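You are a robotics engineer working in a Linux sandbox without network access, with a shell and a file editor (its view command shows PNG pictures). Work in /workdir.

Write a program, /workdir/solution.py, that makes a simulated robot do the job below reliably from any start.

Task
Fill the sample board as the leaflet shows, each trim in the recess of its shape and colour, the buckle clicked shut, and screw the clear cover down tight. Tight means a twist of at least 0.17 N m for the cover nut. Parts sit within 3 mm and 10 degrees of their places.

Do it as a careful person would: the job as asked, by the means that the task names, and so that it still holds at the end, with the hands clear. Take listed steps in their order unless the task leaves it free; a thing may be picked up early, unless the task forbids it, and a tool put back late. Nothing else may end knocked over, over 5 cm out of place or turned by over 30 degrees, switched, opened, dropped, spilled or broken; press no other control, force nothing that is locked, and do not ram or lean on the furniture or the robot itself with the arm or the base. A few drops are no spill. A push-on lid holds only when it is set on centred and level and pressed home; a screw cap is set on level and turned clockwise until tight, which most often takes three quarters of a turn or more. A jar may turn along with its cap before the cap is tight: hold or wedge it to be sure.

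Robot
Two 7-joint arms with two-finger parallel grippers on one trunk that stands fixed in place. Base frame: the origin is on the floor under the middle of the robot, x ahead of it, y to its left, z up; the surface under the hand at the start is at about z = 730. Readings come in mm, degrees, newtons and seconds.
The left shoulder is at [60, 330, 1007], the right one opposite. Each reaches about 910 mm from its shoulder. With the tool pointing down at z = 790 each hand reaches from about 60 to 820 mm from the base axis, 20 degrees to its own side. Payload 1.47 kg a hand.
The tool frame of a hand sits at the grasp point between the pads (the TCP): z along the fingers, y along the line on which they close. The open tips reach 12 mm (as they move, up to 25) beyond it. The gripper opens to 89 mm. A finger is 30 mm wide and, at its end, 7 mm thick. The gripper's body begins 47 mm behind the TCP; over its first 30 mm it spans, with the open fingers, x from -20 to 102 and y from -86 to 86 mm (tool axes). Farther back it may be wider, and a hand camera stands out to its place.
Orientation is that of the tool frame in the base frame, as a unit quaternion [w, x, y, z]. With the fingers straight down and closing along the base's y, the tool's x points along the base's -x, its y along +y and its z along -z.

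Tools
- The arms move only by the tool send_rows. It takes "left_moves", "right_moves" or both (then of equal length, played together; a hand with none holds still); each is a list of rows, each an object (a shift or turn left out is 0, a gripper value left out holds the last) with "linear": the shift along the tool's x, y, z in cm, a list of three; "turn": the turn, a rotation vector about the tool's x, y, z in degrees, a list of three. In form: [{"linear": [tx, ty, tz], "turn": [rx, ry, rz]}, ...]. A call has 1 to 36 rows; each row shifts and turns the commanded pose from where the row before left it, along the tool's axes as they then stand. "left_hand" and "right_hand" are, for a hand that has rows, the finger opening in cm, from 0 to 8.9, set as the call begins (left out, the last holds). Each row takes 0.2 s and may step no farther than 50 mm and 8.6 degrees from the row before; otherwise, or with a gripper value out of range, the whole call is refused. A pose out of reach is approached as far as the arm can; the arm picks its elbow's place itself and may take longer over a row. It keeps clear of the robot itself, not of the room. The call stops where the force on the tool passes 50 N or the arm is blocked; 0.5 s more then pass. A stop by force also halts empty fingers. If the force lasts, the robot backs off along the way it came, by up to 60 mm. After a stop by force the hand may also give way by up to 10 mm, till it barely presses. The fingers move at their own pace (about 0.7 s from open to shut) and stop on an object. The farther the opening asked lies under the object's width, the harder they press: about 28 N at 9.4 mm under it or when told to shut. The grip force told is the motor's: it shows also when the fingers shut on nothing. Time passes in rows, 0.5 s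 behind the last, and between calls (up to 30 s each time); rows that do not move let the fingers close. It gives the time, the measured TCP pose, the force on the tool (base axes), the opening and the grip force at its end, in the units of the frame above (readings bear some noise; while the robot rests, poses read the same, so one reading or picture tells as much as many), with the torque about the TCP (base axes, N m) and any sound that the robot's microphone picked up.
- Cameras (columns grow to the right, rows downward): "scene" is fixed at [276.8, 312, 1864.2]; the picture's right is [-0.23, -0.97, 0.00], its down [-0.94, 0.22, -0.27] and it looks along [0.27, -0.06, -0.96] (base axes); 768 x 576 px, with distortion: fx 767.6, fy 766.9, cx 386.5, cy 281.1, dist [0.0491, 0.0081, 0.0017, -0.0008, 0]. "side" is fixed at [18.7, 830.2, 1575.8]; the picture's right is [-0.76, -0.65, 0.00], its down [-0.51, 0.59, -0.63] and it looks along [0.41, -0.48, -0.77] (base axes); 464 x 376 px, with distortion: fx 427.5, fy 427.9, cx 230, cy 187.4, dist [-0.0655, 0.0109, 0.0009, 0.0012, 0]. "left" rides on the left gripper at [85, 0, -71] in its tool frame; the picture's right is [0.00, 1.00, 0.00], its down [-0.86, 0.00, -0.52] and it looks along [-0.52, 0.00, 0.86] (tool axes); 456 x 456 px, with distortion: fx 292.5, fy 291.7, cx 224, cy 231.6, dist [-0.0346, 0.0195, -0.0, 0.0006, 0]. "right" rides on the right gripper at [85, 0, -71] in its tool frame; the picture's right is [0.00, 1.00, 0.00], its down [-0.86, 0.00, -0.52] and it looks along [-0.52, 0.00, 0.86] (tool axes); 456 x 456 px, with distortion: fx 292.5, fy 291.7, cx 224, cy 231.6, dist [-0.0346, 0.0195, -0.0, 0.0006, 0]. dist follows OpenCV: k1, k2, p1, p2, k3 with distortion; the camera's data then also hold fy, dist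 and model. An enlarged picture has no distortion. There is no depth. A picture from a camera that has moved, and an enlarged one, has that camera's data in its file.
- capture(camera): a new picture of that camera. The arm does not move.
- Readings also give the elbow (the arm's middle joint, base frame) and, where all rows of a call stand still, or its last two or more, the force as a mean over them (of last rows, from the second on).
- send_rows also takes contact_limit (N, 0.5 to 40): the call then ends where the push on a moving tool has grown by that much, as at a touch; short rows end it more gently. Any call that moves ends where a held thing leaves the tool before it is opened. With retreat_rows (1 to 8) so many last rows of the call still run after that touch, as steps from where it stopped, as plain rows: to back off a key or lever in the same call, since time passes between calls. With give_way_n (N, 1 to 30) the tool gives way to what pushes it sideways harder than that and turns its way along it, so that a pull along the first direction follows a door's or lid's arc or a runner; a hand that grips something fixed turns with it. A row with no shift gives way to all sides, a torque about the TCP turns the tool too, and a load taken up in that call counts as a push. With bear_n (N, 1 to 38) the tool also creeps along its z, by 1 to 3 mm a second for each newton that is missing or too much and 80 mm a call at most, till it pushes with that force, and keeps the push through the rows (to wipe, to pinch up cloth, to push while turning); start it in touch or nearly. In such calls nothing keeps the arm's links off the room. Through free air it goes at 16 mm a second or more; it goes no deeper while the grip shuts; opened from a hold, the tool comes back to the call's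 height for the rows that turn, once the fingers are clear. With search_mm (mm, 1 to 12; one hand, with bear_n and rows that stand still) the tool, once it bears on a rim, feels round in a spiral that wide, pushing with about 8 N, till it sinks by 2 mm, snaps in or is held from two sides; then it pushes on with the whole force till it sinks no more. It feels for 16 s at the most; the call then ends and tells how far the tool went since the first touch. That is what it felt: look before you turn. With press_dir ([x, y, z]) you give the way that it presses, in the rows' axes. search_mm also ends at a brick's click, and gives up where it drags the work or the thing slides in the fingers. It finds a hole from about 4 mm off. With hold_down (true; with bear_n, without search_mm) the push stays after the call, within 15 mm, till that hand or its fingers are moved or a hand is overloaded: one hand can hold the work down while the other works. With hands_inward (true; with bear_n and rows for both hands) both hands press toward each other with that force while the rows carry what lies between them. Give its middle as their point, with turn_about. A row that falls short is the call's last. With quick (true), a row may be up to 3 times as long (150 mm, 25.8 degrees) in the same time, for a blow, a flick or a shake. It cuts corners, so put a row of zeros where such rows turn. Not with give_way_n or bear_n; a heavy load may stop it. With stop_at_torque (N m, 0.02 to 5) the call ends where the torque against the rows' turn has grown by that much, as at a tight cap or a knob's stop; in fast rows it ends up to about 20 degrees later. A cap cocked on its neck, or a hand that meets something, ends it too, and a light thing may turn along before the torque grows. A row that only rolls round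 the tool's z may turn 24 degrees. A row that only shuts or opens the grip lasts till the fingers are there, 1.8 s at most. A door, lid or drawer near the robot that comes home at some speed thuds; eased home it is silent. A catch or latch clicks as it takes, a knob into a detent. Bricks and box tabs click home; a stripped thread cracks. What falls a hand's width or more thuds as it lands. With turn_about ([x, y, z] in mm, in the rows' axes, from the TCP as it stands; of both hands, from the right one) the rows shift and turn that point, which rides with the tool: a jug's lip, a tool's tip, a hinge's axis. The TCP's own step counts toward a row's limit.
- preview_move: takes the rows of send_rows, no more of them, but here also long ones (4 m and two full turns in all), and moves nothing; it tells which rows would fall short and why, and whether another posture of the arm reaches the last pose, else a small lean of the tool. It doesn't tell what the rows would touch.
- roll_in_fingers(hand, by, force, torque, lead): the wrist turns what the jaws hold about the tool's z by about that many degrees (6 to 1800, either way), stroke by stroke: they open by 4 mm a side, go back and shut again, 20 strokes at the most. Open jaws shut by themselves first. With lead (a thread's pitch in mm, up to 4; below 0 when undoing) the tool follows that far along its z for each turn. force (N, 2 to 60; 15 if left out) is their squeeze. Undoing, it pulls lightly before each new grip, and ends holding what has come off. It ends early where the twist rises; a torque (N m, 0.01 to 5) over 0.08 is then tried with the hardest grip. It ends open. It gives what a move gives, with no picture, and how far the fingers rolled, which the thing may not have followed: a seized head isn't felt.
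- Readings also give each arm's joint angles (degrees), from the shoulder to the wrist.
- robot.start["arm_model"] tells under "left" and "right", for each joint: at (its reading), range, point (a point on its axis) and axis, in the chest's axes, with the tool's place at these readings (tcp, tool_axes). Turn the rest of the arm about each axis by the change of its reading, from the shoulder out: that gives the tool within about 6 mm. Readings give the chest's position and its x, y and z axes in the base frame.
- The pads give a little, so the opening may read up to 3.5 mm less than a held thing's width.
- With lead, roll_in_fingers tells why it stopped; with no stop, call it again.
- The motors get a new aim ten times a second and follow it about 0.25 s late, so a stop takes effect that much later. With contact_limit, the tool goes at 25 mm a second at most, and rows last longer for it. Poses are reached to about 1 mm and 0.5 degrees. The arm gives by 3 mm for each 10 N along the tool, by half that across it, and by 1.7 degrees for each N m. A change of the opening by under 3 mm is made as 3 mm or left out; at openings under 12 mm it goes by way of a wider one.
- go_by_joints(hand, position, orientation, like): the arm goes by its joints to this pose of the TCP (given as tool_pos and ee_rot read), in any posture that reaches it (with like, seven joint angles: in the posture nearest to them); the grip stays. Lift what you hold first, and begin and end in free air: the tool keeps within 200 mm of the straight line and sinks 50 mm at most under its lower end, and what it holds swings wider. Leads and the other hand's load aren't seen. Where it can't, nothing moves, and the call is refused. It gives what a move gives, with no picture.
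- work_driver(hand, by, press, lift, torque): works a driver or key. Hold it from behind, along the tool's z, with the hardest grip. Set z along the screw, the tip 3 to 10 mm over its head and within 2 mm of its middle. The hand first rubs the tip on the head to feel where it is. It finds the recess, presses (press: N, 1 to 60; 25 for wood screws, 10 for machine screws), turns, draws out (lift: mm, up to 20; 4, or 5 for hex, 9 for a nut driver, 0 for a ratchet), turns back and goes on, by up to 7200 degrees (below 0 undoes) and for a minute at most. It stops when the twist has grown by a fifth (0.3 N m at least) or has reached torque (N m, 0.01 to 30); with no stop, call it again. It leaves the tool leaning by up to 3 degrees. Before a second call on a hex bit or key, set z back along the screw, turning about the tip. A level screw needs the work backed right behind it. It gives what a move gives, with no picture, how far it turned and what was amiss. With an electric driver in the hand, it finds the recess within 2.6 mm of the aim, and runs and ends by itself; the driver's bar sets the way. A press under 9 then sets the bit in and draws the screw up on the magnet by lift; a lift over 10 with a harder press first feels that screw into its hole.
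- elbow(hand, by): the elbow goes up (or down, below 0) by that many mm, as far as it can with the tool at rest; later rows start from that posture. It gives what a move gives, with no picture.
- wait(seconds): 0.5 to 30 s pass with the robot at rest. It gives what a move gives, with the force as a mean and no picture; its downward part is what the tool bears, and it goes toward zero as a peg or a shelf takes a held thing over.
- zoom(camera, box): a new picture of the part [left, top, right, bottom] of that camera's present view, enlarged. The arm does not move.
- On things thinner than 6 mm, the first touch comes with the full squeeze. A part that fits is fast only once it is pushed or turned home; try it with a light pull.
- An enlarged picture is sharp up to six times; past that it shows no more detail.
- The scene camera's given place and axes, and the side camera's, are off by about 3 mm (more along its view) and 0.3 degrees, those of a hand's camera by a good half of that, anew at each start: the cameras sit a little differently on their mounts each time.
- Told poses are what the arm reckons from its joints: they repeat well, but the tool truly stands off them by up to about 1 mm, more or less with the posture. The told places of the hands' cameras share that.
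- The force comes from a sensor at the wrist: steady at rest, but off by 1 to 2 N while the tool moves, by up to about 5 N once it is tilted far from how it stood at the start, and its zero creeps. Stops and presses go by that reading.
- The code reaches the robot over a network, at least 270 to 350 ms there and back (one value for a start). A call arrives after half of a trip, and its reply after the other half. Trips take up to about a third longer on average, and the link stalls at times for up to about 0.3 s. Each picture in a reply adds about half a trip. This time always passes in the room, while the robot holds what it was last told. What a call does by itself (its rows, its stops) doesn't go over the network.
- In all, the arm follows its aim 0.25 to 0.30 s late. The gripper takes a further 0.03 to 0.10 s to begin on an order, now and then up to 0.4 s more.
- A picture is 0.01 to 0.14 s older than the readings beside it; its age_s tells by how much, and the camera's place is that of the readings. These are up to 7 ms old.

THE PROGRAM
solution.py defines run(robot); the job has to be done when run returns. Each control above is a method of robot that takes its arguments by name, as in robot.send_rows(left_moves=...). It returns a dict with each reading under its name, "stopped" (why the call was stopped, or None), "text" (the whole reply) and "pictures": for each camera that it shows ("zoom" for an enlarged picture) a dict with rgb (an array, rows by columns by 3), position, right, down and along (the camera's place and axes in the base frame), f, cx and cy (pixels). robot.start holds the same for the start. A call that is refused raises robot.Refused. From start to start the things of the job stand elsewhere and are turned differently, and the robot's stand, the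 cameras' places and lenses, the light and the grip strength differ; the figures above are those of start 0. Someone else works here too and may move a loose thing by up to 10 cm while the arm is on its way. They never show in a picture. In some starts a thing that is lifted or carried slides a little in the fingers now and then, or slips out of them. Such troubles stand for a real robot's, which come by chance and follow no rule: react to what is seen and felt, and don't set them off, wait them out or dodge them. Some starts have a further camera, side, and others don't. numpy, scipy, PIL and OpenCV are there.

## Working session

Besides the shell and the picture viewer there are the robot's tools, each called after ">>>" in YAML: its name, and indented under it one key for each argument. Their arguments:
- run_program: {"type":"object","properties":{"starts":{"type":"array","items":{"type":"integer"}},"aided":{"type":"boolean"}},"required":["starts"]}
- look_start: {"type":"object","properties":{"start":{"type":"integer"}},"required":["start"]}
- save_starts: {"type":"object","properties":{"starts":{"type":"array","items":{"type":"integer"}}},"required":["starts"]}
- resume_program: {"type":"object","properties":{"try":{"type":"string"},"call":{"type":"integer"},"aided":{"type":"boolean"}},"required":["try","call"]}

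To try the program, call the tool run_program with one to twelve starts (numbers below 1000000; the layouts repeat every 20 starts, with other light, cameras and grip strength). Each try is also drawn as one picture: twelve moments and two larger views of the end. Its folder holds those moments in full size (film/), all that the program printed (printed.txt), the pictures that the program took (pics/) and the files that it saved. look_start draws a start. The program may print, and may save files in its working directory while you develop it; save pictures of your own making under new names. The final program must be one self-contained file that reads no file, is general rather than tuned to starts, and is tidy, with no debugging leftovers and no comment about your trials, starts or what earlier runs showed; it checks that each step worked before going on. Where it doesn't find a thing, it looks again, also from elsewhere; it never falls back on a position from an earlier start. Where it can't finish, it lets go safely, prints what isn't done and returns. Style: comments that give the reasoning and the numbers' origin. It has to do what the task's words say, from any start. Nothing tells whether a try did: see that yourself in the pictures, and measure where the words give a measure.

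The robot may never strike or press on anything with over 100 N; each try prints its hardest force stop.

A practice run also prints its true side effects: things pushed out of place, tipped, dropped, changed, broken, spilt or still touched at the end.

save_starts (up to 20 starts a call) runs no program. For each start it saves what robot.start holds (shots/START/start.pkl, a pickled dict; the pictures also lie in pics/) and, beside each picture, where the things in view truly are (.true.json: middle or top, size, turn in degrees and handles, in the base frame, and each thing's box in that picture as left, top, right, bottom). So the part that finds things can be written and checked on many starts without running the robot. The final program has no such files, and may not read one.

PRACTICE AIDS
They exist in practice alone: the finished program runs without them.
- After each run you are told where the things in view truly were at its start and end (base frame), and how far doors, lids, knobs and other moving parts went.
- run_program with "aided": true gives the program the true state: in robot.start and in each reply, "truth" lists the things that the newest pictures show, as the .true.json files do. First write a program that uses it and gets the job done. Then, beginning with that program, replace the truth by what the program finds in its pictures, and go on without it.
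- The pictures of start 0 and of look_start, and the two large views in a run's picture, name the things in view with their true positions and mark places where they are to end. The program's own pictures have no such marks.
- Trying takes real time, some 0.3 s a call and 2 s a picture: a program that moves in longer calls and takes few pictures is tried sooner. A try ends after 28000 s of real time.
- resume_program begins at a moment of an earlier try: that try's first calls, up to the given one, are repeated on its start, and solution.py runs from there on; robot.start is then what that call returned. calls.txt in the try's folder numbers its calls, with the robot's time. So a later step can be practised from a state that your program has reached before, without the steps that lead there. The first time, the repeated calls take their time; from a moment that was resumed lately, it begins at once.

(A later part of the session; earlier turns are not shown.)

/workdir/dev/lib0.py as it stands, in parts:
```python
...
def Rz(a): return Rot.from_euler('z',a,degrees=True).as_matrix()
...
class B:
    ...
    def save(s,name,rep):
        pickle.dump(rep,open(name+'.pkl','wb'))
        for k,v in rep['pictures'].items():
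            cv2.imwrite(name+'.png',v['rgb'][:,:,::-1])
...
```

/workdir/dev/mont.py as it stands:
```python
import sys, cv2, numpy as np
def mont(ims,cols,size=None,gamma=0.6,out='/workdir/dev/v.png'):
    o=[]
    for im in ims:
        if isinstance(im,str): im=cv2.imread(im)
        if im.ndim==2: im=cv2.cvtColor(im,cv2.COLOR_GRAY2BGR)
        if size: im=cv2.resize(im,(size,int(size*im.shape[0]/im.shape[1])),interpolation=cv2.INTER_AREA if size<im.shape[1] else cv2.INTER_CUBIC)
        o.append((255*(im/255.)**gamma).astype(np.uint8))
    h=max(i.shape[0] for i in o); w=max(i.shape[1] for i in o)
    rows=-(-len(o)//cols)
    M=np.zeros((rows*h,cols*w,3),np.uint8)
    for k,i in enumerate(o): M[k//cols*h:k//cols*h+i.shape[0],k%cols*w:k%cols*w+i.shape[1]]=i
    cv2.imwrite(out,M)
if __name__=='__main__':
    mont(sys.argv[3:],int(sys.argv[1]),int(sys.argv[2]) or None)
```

```bash
cd /workdir; cat > dev/geo.py <<'E'
import sys; sys.path.insert(0,'/workdir/dev')
from lib0 import *
from mont import mont
from scipy.optimize import least_squares
np.set_printoptions(precision=2,suppress=True,linewidth=200)
def load(run,name):
    r=pickle.load(open(f'/workdir/runs/{run}/{name}.pkl','rb')); return list(r['pictures'].values())[0]
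class Cam:
    def __init__(s,pic,d=None):
        s.pic=pic; s.R=np.array([pic['right'],pic['down'],pic['along']]).T; u,_,v=np.linalg.svd(s.R); s.R=u@v; s.p=np.array(pic['position'],float)
        if d is not None:
            s.p=s.p+s.R@d[:3]; s.R=s.R@Rot.from_rotvec(np.radians(d[3:])).as_matrix()
        s.f=pic['f']; s.c=np.array([pic['cx'],pic['cy']]); s.rgb=pic['rgb']
    def proj(s,P):
        d=(np.asarray(P,float)-s.p)@s.R; return s.c+s.f*d[...,:2]/d[...,2:]
    def hit(s,uv,z):
        uv=np.asarray(uv,float); d=np.concatenate([(uv-s.c)/s.f,np.ones(uv.shape[:-1]+(1,))],-1)@s.R.T
        return s.p+d*((z-s.p[2])/d[...,2:])
    def ortho(s,C,yaw,w,h,res):
        # u right, v up
        u=(np.arange(int(w/res))+.5)*res-w/2; v=h/2-(np.arange(int(h/res))+.5)*res
        U,V=np.meshgrid(u,v); P=np.stack([U,V,0*U],-1)@Rz(yaw).T+C
        m=s.proj(P).astype(np.float32)
        return cv2.remap(s.rgb,m[...,0],m[...,1],cv2.INTER_CUBIC)
E
cat > dev/ba.py <<'E'
from geo import *
run='004_start0'; C=np.array([524,268,742.]); res=.2; W,H=330,250
sift=cv2.SIFT_create(contrastThreshold=0.02)
F=[]
for k in range(6):
    kp=[];de=[];rays=[]
    for i in range(3):
        for j in range(2):
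            c=Cam(load(run,f'bd{k}_{i}{j}'))
            o=c.ortho(C,-90,W,H,res); g=cv2.cvtColor(o,cv2.COLOR_RGB2GRAY)
            m=cv2.erode((g>0).astype(np.uint8),np.ones((25,25),np.uint8))
            a,d=sift.detectAndCompute(g,m)
            if not a: continue
            px=np.array([x.pt for x in a]); uv=np.c_[(px[:,0]+.5)*res-W/2,H/2-(px[:,1]+.5)*res,0*px[:,0]]
            P=uv@Rz(-90).T+C; r=(P-c.p)@c.R; r/=r[:,2:]
            ok=np.array([x.size<22 for x in a])&(abs(uv[:,0])<128)&(abs(uv[:,1])<100)
            kp.append(uv[ok]);de.append(d[ok]);rays.append(r[ok])
    F.append((np.vstack(kp),np.vstack(de),np.vstack(rays),c.pic))
M=[]
for a in range(6):
    for b in range(a+1,6):
        D=np.linalg.norm(F[a][0][:,None]-F[b][0][None],axis=2)<8
        ms=cv2.BFMatcher().knnMatch(F[a][1],F[b][1],2,mask=D.astype(np.uint8))
        g=[(m[0].queryIdx,m[0].trainIdx) for m in ms if len(m)==2 and m[0].distance<.5*m[1].distance]
        if g: g=np.array(g); M.append((a,b,F[a][2][g[:,0]],F[b][2][g[:,1]])); print(a,b,len(g),end='; ')
def cams(x): 
    out=[]
    for k in range(6):
        out.append(Cam(F[k][3],x[:6]+x[7+6*k:13+6*k]))
    return out
def hit(c,r,z):
    d=r@c.R.T; return (c.p+d*((z-c.p[2])/d[:,2:]))[:,:2]
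def fun(x):
    cs=cams(x); e=[(hit(cs[a],ra,x[6])-hit(cs[b],rb,x[6])).ravel()/.1 for a,b,ra,rb in M]
    e=np.concatenate(e); e=np.sign(e)*np.sqrt(np.log1p(e**2))
    return np.r_[e,x[:6]/[2,2,2,.2,.2,.2],x[7:]/np.tile([.2,.2,.2,.02,.02,.02],6)]
x0=np.zeros(43);x0[6]=742
r=least_squares(fun,x0); x=r.x
print(); print(x[:7]); print(x[7:].reshape(6,6)); print(np.median(abs(r.fun)))
np.save('ba.npy',x)
cs=cams(x); O=[]
for k in range(6):
    acc=None
    for i in range(3):
        for j in range(2):
            o=Cam(load(run,f'bd{k}_{i}{j}'),x[:6]+x[7+6*k:13+6*k]).ortho([524,268,x[6]],-90,W,H,res)
            m=cv2.erode((o.max(2)>0).astype(np.uint8),np.ones((7,7),np.uint8))>0
            if acc is None: acc=np.zeros_like(o)
            acc[m]=o[m]
    O.append(acc)
np.save('orthos.npy',np.array(O))
mont([np.median(np.array(O[:4]),0).astype(np.uint8)[:,:,::-1]],1)
E
cd dev; python3 ba.py
```

```text
0 1 287; 0 2 330; 0 3 184; 0 4 329; 0 5 346; 1 2 419; 1 3 265; 1 4 362; 1 5 356; 2 3 329; 2 4 471; 2 5 553; 3 4 207; 3 5 239; 4 5 389; 
[  1.5   -0.91  -0.88  -0.06   0.04  -0.03 742.42]
[[ 0.16 -0.1   0.19 -0.01  0.01  0.02]
 [ 0.01 -0.27  0.31 -0.02  0.04  0.01]
 [-0.03 -0.12  0.16 -0.02 -0.02 -0.03]
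 [-0.2  -0.34  0.12  0.06 -0.02 -0.01]
 [-0.13  0.53 -0.41  0.    0.03  0.03]
 [ 0.22  0.3  -0.38 -0.02 -0.04 -0.03]]
0.22867071550654544
```

View /workdir/dev/v.png

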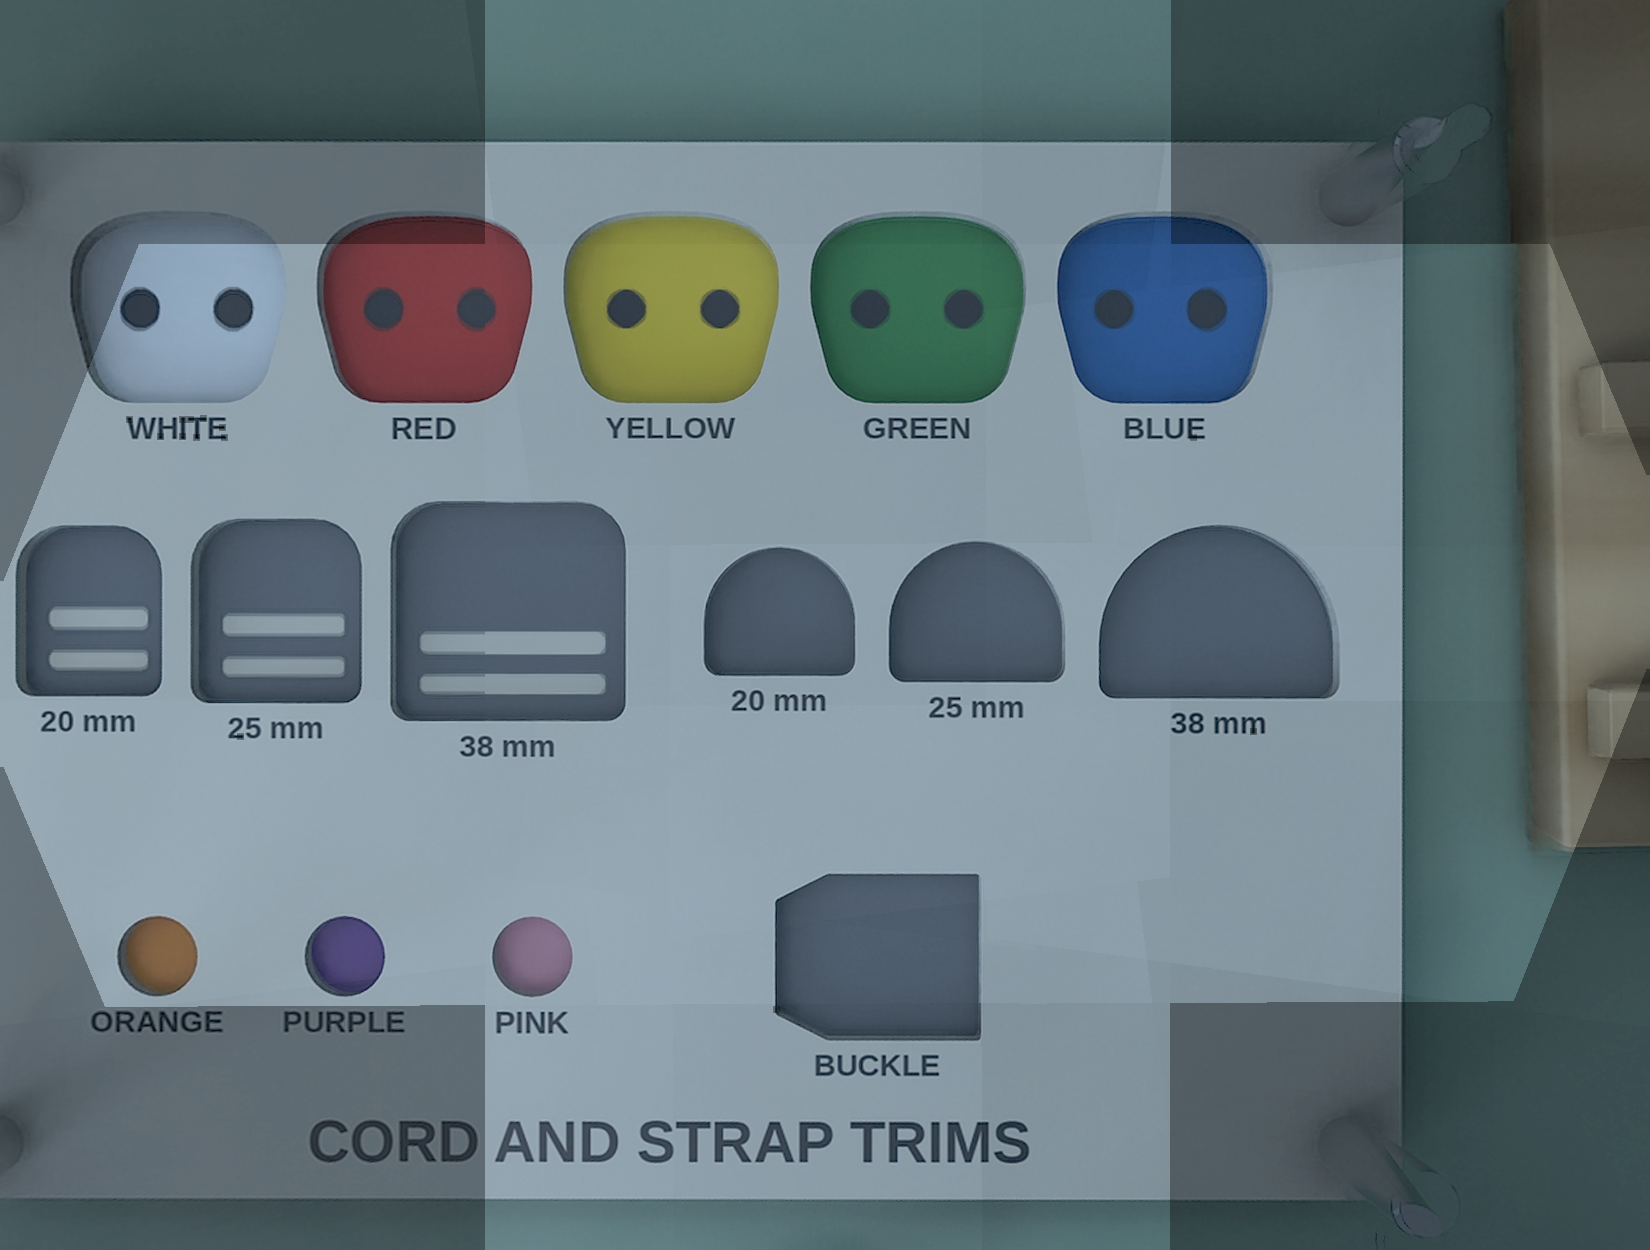

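```bash
cd /workdir/dev; sed -i 's|e=\[(hit(cs\[a\],ra,x\[6\])-hit(cs\[b\],rb,x\[6\])).ravel()/.1 for|e=[(hit(cs[a],ra,x[6])-hit(cs[b],rb,x[6])).ravel()/.1*460/(cs[a].p[2]+cs[b].p[2]-2*x[6]) for|; s|524,268|515,300|g' ba.py; python3 ba.py | tail -8
cat > ext.py <<'E'
from geo import *
from scipy import ndimage as ni
x=np.load('ba.npy'); O=np.load('orthos.npy'); res=.2;W,H=330,250
# board edges
for k in range(6):
    g=O[k].astype(float).mean(2)
    def edge(prof,lo,hi):
        d=np.abs(np.gradient(ni.gaussian_filter1d(prof,1)))[lo:hi]; i=d.argmax(); 
        if 0<i<len(d)-1: i=i+.5*(d[i-1]-d[i+1])/(d[i-1]-2*d[i]+d[i+1])
        return lo+i+.5
    r=g[780:820].mean(0); c=g[:,1050:1100].mean(1)
    print(k,np.round([edge(r,60,110)*res-W/2,edge(r,1540,1590)*res-W/2,H/2-edge(c,60,120)*res,H/2-edge(c,1130,1190)*res],2))
E
python3 ext.py
```

```text
[  1.51  -1.24  -1.32  -0.06   0.04  -0.06 740.46]
[[ 0.15  0.    0.06 -0.01  0.02  0.02]
 [ 0.02  0.01  0.06 -0.03  0.04  0.01]
 [-0.03 -0.    0.04 -0.02 -0.02 -0.04]
 [-0.16 -0.03 -0.14  0.07 -0.03 -0.01]
 [-0.14  0.12 -0.04  0.01  0.04  0.04]
 [ 0.18 -0.11  0.01 -0.02 -0.04 -0.03]]
0.2578774909410566
0 [-152.9   148.55  106.58 -101.1 ]
1 [-146.77  143.1   106.53 -107.08]
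2 [-146.76  148.59  112.9  -107.05]
3 [-152.9   148.55  106.54 -107.16]
4 [-152.9   144.15  107.81 -101.1 ]
5 [-152.9   148.58  112.9  -101.1 ]
```

```bash
cd /workdir/dev; cat >> geo.py <<'E'
D0=np.load('/workdir/dev/ba.npy')[:6]
def grid(o,w,h,res,step=5):
    o=(255*(o/255.)**.6).astype(np.uint8)[:,:,::-1].copy(); g=o.copy()
    for a in range(-100,101,step):
        x=int(round((a+w/2)/res-.5)); y=int(round((h/2-a)/res-.5)); col=(0,0,255) if a==0 else (255,255,255)
        cv2.line(g,(x,0),(x,o.shape[0]),col,1); cv2.line(g,(0,y),(o.shape[1],y),col,1)
    return cv2.addWeighted(o,.75,g,.25,0)
E
cat > parts.py <<'E'
from geo import *
dz=.45
ims=[]
for name,C,yaw in (('locktop',[334,33.3,741],-130),('socktop',[396,-77.7,744],-79),('plugtop',[636,-62,751],-88),('ringtop',[573,8.3,755],-88),('ladtop',[506,67.3,757],-88),('nuttop',[372,274,742],0)):
    c=Cam(load('003_start0',name),D0)
    ims.append(grid(c.ortho(np.array(C)+[0,0,dz],yaw,60,60,.1),60,60,.1))
mont(ims,3,gamma=1)
E
python3 parts.py
```

```text
(no output)
```

View /workdir/dev/v.png

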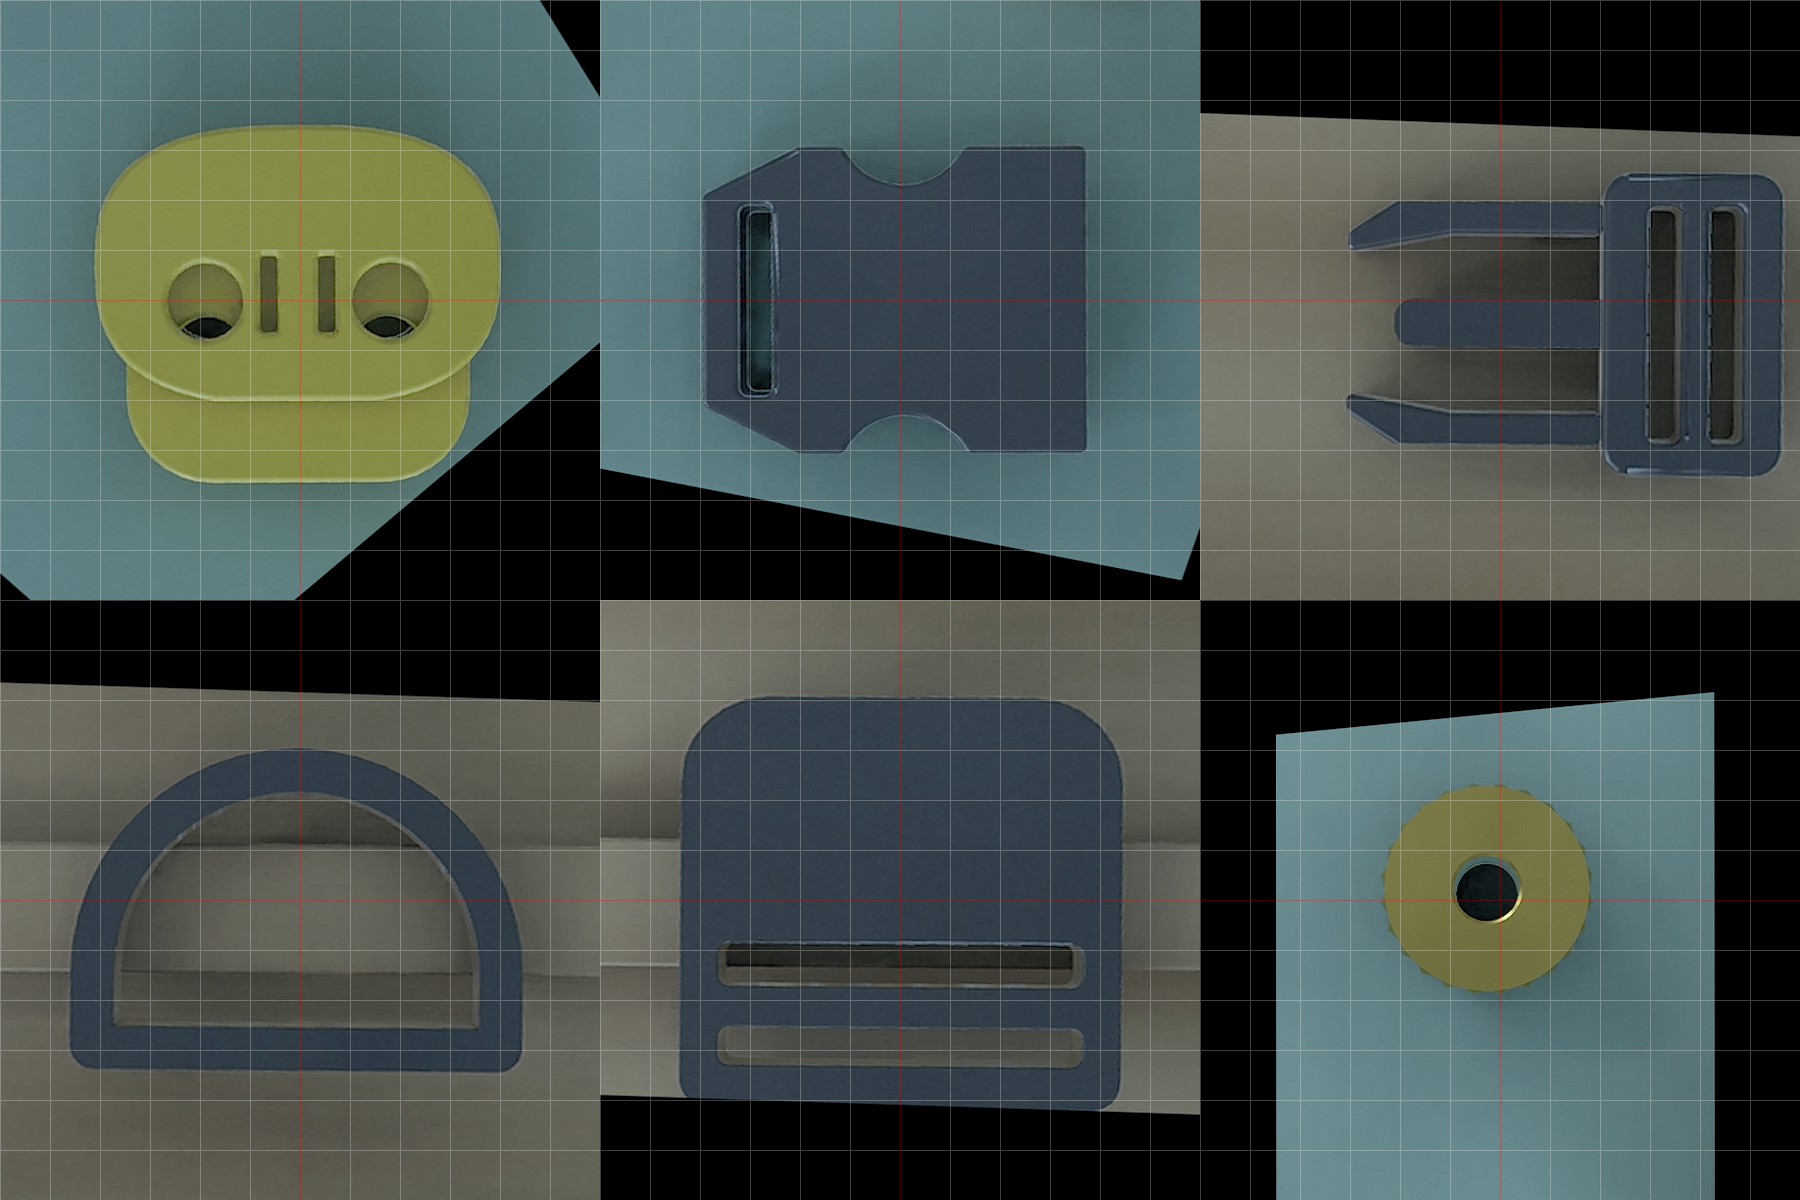

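```bash
cd /workdir/dev; cat > parts.py <<'E'
from geo import *
dz=.45
ims=[]
for name in ('socktop','sock0','sock90','sock180','sock-90','sockside0'):
    C,yaw=[396,-77.7,744],-79
    c=Cam(load('003_start0',name),D0); print(name,c.p,c.f,c.c,c.R[:,2],c.pic['age_s'])
    ims.append(grid(c.ortho(np.array(C)+[0,0,dz],yaw,50,50,.1),50,50,.1))
mont(ims,3,gamma=1)
E
python3 parts.py
```

```text
socktop [394.75 -75.29 899.98] 799.1 [225.7 644.2] [ 0.52 -0.   -0.86] 0.043
sock0 [323.65 -78.7  890.09] 1262.3 [210.6 367.4] [ 0.52  0.   -0.86] 0.036
sock90 [ 408.39 -166.14  890.5 ] 1327.4 [127.6 258.1] [-0.    0.52 -0.86] 0.023
sock180 [496.64 -81.61 890.09] 1367.3 [253.8 190.7] [-0.52 -0.   -0.85] 0.04
sock-90 [411.11   6.14 890.1 ] 1313.2 [334.  300.8] [ 0.   -0.52 -0.86] 0.051
sockside0 [185.19 -75.89 815.2 ] 1400.9 [230.3 153.6] [ 0.92  0.   -0.4 ] 0.045
```

View /workdir/dev/v.png

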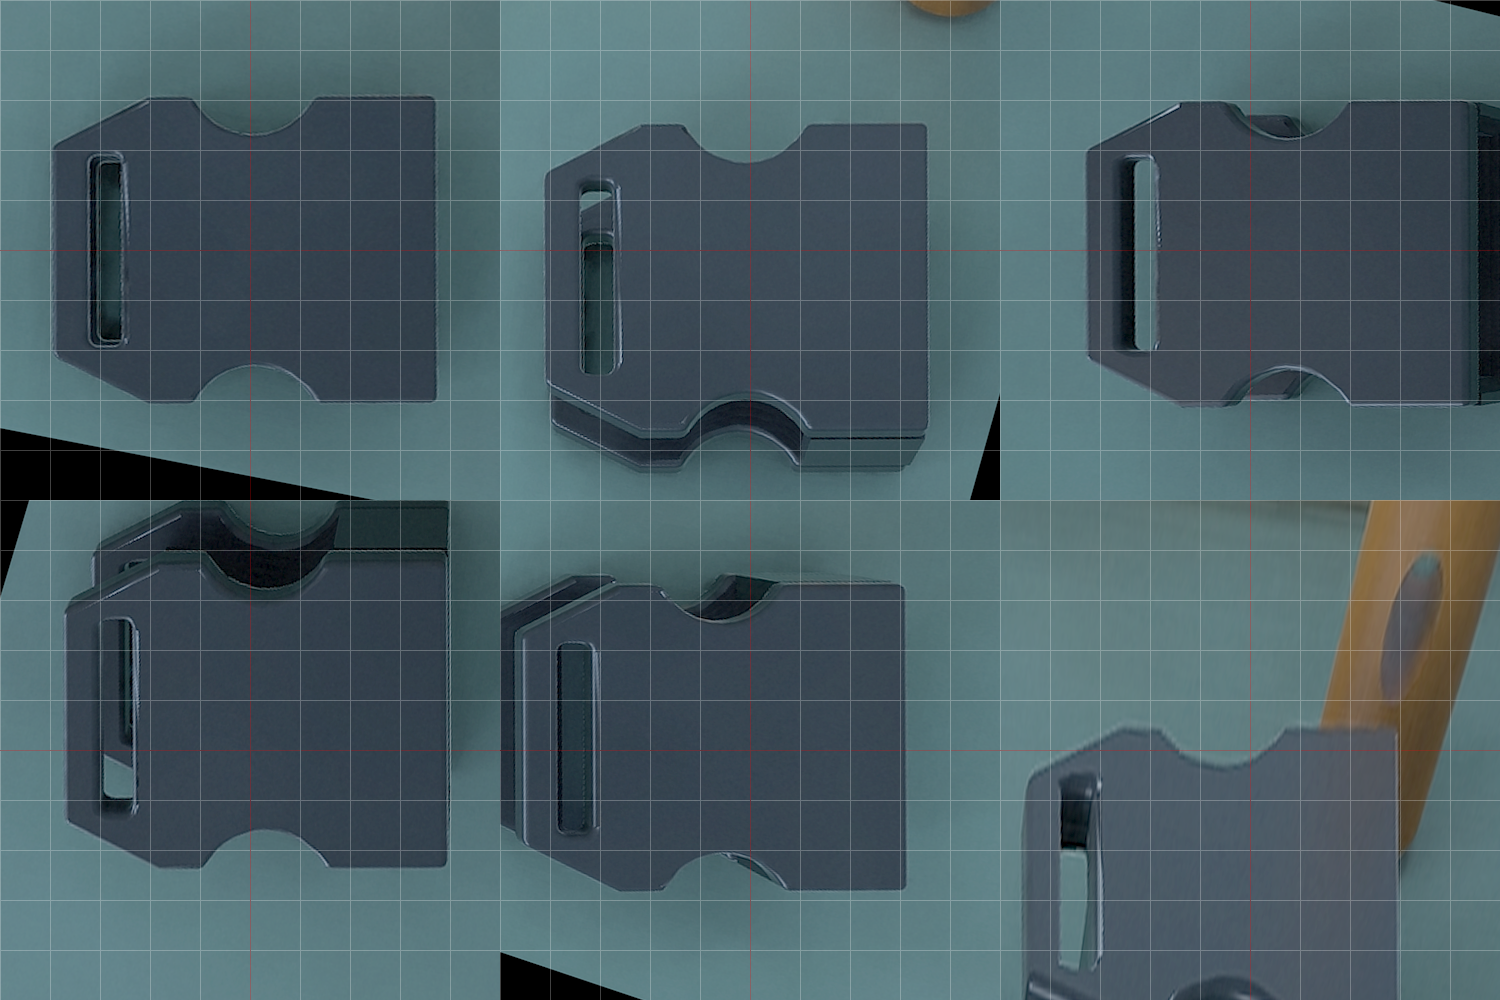

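```bash
cd /workdir/dev; sed -i "s|^D0=.*|D0=np.load('/workdir/dev/ba.npy')[:6]+np.array([0,.517,-.856,0,0,0])*5.8|" geo.py; cat >> geo.py <<'E'
def elev(c,C,w,h,res,yaw=None):
    d=np.array(C)-c.p
    if yaw is None: yaw=np.degrees(np.arctan2(d[1],d[0]))-90
    u=(np.arange(int(w/res))+.5)*res-w/2; v=h/2-(np.arange(int(h/res))+.5)*res
    U,V=np.meshgrid(u,v); P=np.stack([U,0*U,V],-1)@Rz(yaw).T+C
    m=c.proj(P).astype(np.float32)
    return cv2.remap(c.rgb,m[...,0],m[...,1],cv2.INTER_CUBIC)
def tri(obs):
    A=np.zeros((3,3));b=np.zeros(3)
    for c,uv in obs:
        d=c.hit(np.array(uv)*456/400,0)-c.p; d/=np.linalg.norm(d); M=np.eye(3)-np.outer(d,d); A+=M;b+=M@c.p
    return np.linalg.solve(A,b)
E
cat > parts.py <<'E'
from geo import *
c3=lambda n:Cam(load('003_start0',n),D0); c4=lambda n:Cam(load('004_start0',n),D0)
stud=tri([(c4('studside90'),(251,290)),(c4('studtop90'),(253,358))]); print(stud)
tog=tri([(c3('tog0'),(191,243)),(c3('tog90'),(186,234)),(c3('togside-90'),(187,266))]); print(tog)
nut=c3('nuttop').hit(np.array([264,208])*456/400,742); print(nut)
ims=[]
ims.append(grid(elev(c4('studside90'),[*stud[:2],766],50,50,.1),50,50,.1))
ims.append(grid(elev(c3('togside0'),[*tog[:2],745],50,50,.1),50,50,.1))
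ims.append(grid(elev(c3('nutside-90'),[*nut[:2],740],50,50,.1),50,50,.1))
ims.append(grid(elev(c4('knobside0'),[539,603.3,745],50,50,.1),50,50,.1))
ims.append(grid(elev(c3('sock90'),np.array([396,-77.7,740])+Rz(-79)@[20,0,0],50,50,.1,yaw=11),50,50,.1))
ims.append(grid(c3('plugtop').ortho([633.5,-69,752],-88,50,50,.1),50,50,.1))
ims.append(grid(elev(c3('plugside0'),np.array([633.5,-69,745])+Rz(-88)@[0,-15.6,0],50,50,.1,yaw=-88),50,50,.1))
ims.append(grid(c3('locktop').ortho([334,33.3,741],-130,50,50,.1),50,50,.1))
ims.append(grid(elev(c3('lockside0'),np.array([334,33.3,735])+Rz(-130)@[0,-18.8,0],50,50,.1,yaw=-130),50,50,.1))
mont(ims,3,gamma=1)
E
python3 parts.py
```

```text
[418.18 436.9  783.34]
[442.53 -93.51 756.18]
[370.61 275.51 742.  ]
```

View /workdir/dev/v.png

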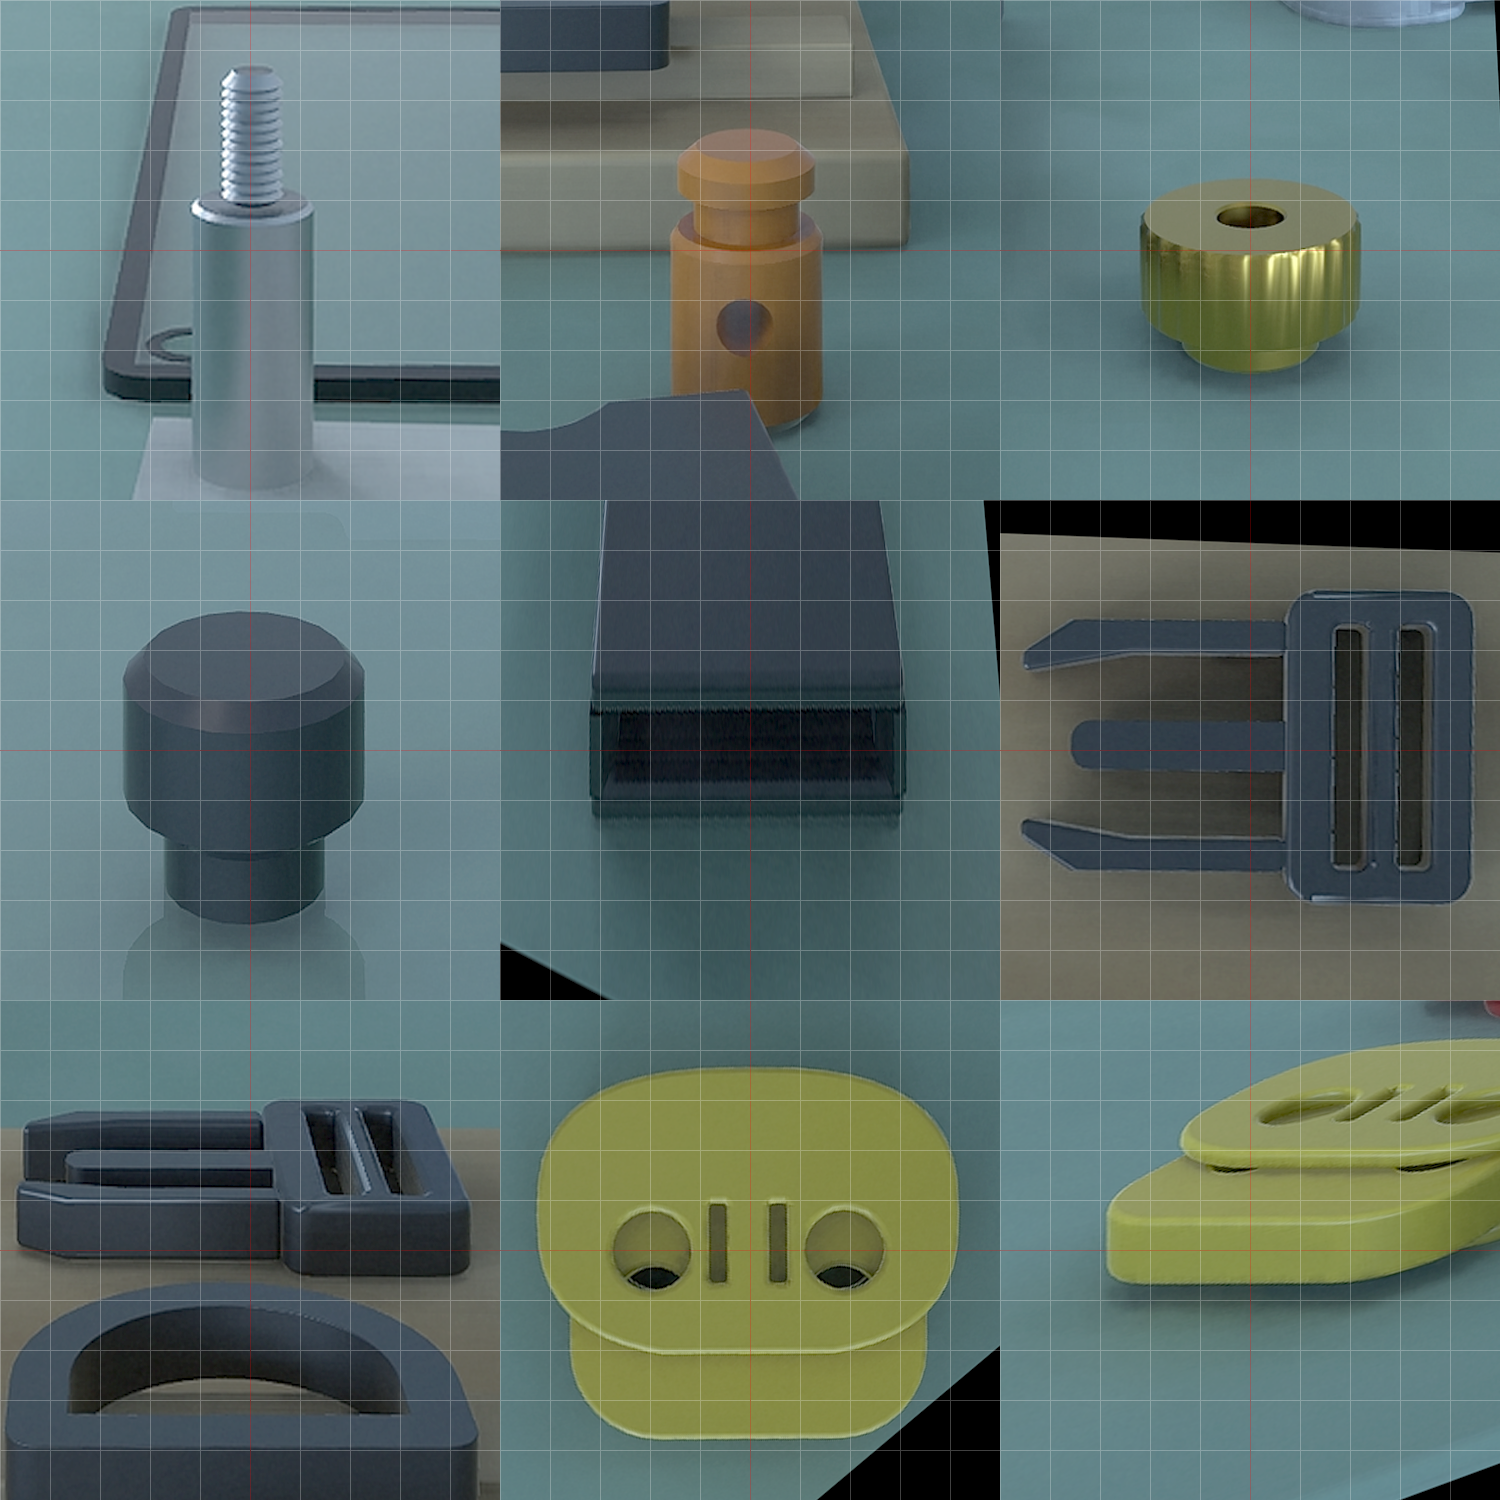

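>>> save_starts:
  starts: [20,21,22,23,24,25,26,27,28,29,30,31,32,33,34,35,36,37,38,39]

```text
shots/20: start.pkl, pics/000_scene.true.json, pics/000_right.true.json, pics/000_left.true.json, pics/000_side.true.json
shots/21: start.pkl, pics/000_scene.true.json, pics/000_right.true.json, pics/000_left.true.json, pics/000_side.true.json
shots/22: start.pkl, pics/000_scene.true.json, pics/000_right.true.json, pics/000_left.true.json, pics/000_side.true.json
shots/23: start.pkl, pics/000_scene.true.json, pics/000_right.true.json, pics/000_left.true.json, pics/000_side.true.json
shots/24: start.pkl, pics/000_scene.true.json, pics/000_right.true.json, pics/000_left.true.json, pics/000_side.true.json
shots/25: start.pkl, pics/000_scene.true.json, pics/000_right.true.json, pics/000_left.true.json, pics/000_side.true.json
shots/26: start.pkl, pics/000_scene.true.json, pics/000_right.true.json, pics/000_left.true.json, pics/000_side.true.json
shots/27: start.pkl, pics/000_scene.true.json, pics/000_right.true.json, pics/000_left.true.json, pics/000_side.true.json
shots/28: start.pkl, pics/000_scene.true.json, pics/000_right.true.json, pics/000_left.true.json, pics/000_side.true.json
shots/29: start.pkl, pics/000_scene.true.json, pics/000_right.true.json, pics/000_left.true.json, pics/000_side.true.json
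shots/30: start.pkl, pics/000_scene.true.json, pics/000_right.true.json, pics/000_left.true.json, pics/000_side.true.json
shots/31: start.pkl, pics/000_scene.true.json, pics/000_right.true.json, pics/000_left.true.json, pics/000_side.true.json
shots/32: start.pkl, pics/000_scene.true.json, pics/000_right.true.json, pics/000_left.true.json, pics/000_side.true.json
shots/33: start.pkl, pics/000_scene.true.json, pics/000_right.true.json, pics/000_left.true.json, pics/000_side.true.json
shots/34: start.pkl, pics/000_scene.true.json, pics/000_right.true.json, pics/000_left.true.json, pics/000_side.true.json
shots/35: start.pkl, pics/000_scene.true.json, pics/000_right.true.json, pics/000_left.true.json, pics/000_side.true.json
shots/36: start.pkl, pics/000_scene.true.json, pics/000_right.true.json, pics/000_left.true.json, pics/000_side.true.json
shots/37: start.pkl, pics/000_scene.true.json, pics/000_right.true.json, pics/000_left.true.json, pics/000_side.true.json
shots/38: start.pkl, pics/000_scene.true.json, pics/000_right.true.json, pics/000_left.true.json, pics/000_side.true.json
shots/39: start.pkl, pics/000_scene.true.json, pics/000_right.true.json, pics/000_left.true.json, pics/000_side.true.json
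```

```bash
cd /workdir/dev
cat > col.py <<'E'
from geo import *
import json
def pd(pic,P):
    R=np.array([pic['right'],pic['down'],pic['along']]); K=np.array([[pic['f'],0,pic['cx']],[0,pic['fy'],pic['cy']],[0,0,1]])
    return cv2.projectPoints((np.array(P,float).reshape(-1,3)-pic['position'])@R.T,np.zeros(3),np.zeros(3),K,pic['dist'])[0].reshape(-1,2)
import collections
S=collections.defaultdict(list); zs=set()
for i in range(40):
    s=pickle.load(open(f'/workdir/shots/{i}/start.pkl','rb'))
    for cam in ('scene','right'):
        pic=s['pictures'][cam]; T=json.load(open(f'/workdir/shots/{i}/pics/000_{cam}.true.json'))['things']
        zs|={t['foot_top_z'][0] for t in T}
        if [t['name'] for t in T].count('sample rope lock')!=5 or [t['name'] for t in T].count('barrel toggle')!=3: continue
        im=cv2.GaussianBlur(pic['rgb'].astype(np.float32),(0,0),1)+4
        def col(P):
            u=pd(pic,P)[0]
            if 2<u[0]<im.shape[1]-2 and 2<u[1]<im.shape[0]-2: return np.log(im[int(round(u[1])),int(round(u[0]))])
        w=[t for t in T if t['name']=='wide ladder buckle']
        if not w: continue
        w=w[0]; Rw=Rz(w['yaw']); c=np.array(w['centre'])
        tb=[col(c+Rw@[u,v,-23]) for u in range(-20,260,20) for v in (-60,-80,-100,170,190)]; tb=np.median([t for t in tb if t is not None],0)
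        S[cam+' table'].append(np.exp(tb)/100)
        names=iter('white red yellow green blue'.split()); tn=iter('orange purple pink'.split())
        items=[('wood',c+Rw@[10,110,-11]),('wood2',c+Rw@[40,35,-11])]
        for t in T:
            if t['name']=='sample rope lock': n=next(names); P=np.array(t['centre'])+Rz(t['yaw'])@[0,11,5]
            elif t['name']=='barrel toggle': n=next(tn); P=np.array(t['centre'])+[0,0,8]
            elif t['name']=='buckle socket': n='dark'; P=np.array(t['centre'])+[0,0,7]
            elif t is w: n='dark2'; P=c+Rw@[0,10,4]
            else: continue
            if 'box' in t: items.append((n,P))
        for n,P in items:
            v=col(P)
            if v is not None: v=v-tb; S[n].append([v[0]-v[1],v[2]-v[1],v[1]])
print(zs)
for n,v in S.items(): print(f'{n:12}',len(v),*np.percentile(v,[10,50,90],axis=0).T)
mont([f'/workdir/shots/{i}/pics/000_scene.png' for i in range(12,40)],6,300,gamma=1)
E
python3 col.py
```

```text
{741.0, 742.0, 743.0, 744.0, 749.0, 727.0, 728.0, 730.0}
scene table  40 [0.4  0.44 0.51] [0.63 0.7  0.8 ] [0.65 0.73 0.82]
wood         74 [0.45 0.49 0.51] [-0.27 -0.24 -0.22] [-0.14 -0.08  0.02]
wood2        74 [0.48 0.51 0.54] [-0.29 -0.26 -0.23] [-0.43 -0.37 -0.29]
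white        57 [0.17 0.2  0.23] [0.14 0.17 0.19] [0.36 0.47 0.54]
red          61 [1.26 1.38 1.44] [0.08 0.12 0.14] [-1.08 -1.   -0.84]
yellow       59 [0.39 0.42 0.43] [-1.1  -1.05 -0.97] [0.04 0.25 0.32]
green        64 [-0.51 -0.45 -0.34] [-0.43 -0.39 -0.34] [-0.28 -0.19 -0.12]
blue         69 [-0.36 -0.3  -0.13] [0.4  0.68 0.72] [-0.56 -0.49 -0.39]
dark2        68 [0.13 0.17 0.21] [0.15 0.17 0.2 ] [-0.97 -0.88 -0.8 ]
purple       62 [0.21 0.49 0.59] [0.31 0.72 0.81] [-0.73 -0.6  -0.29]
pink         63 [0.45 0.68 0.72] [0.19 0.28 0.31] [-0.21 -0.06  0.06]
dark         60 [0.09 0.15 0.21] [0.15 0.19 0.22] [-1.08 -1.01 -0.9 ]
right table  40 [0.43 0.48 0.57] [0.68 0.77 0.89] [0.71 0.79 0.94]
orange       65 [0.65 0.82 0.87] [-0.64 -0.54 -0.36] [-0.29 -0.18 -0.08]
```

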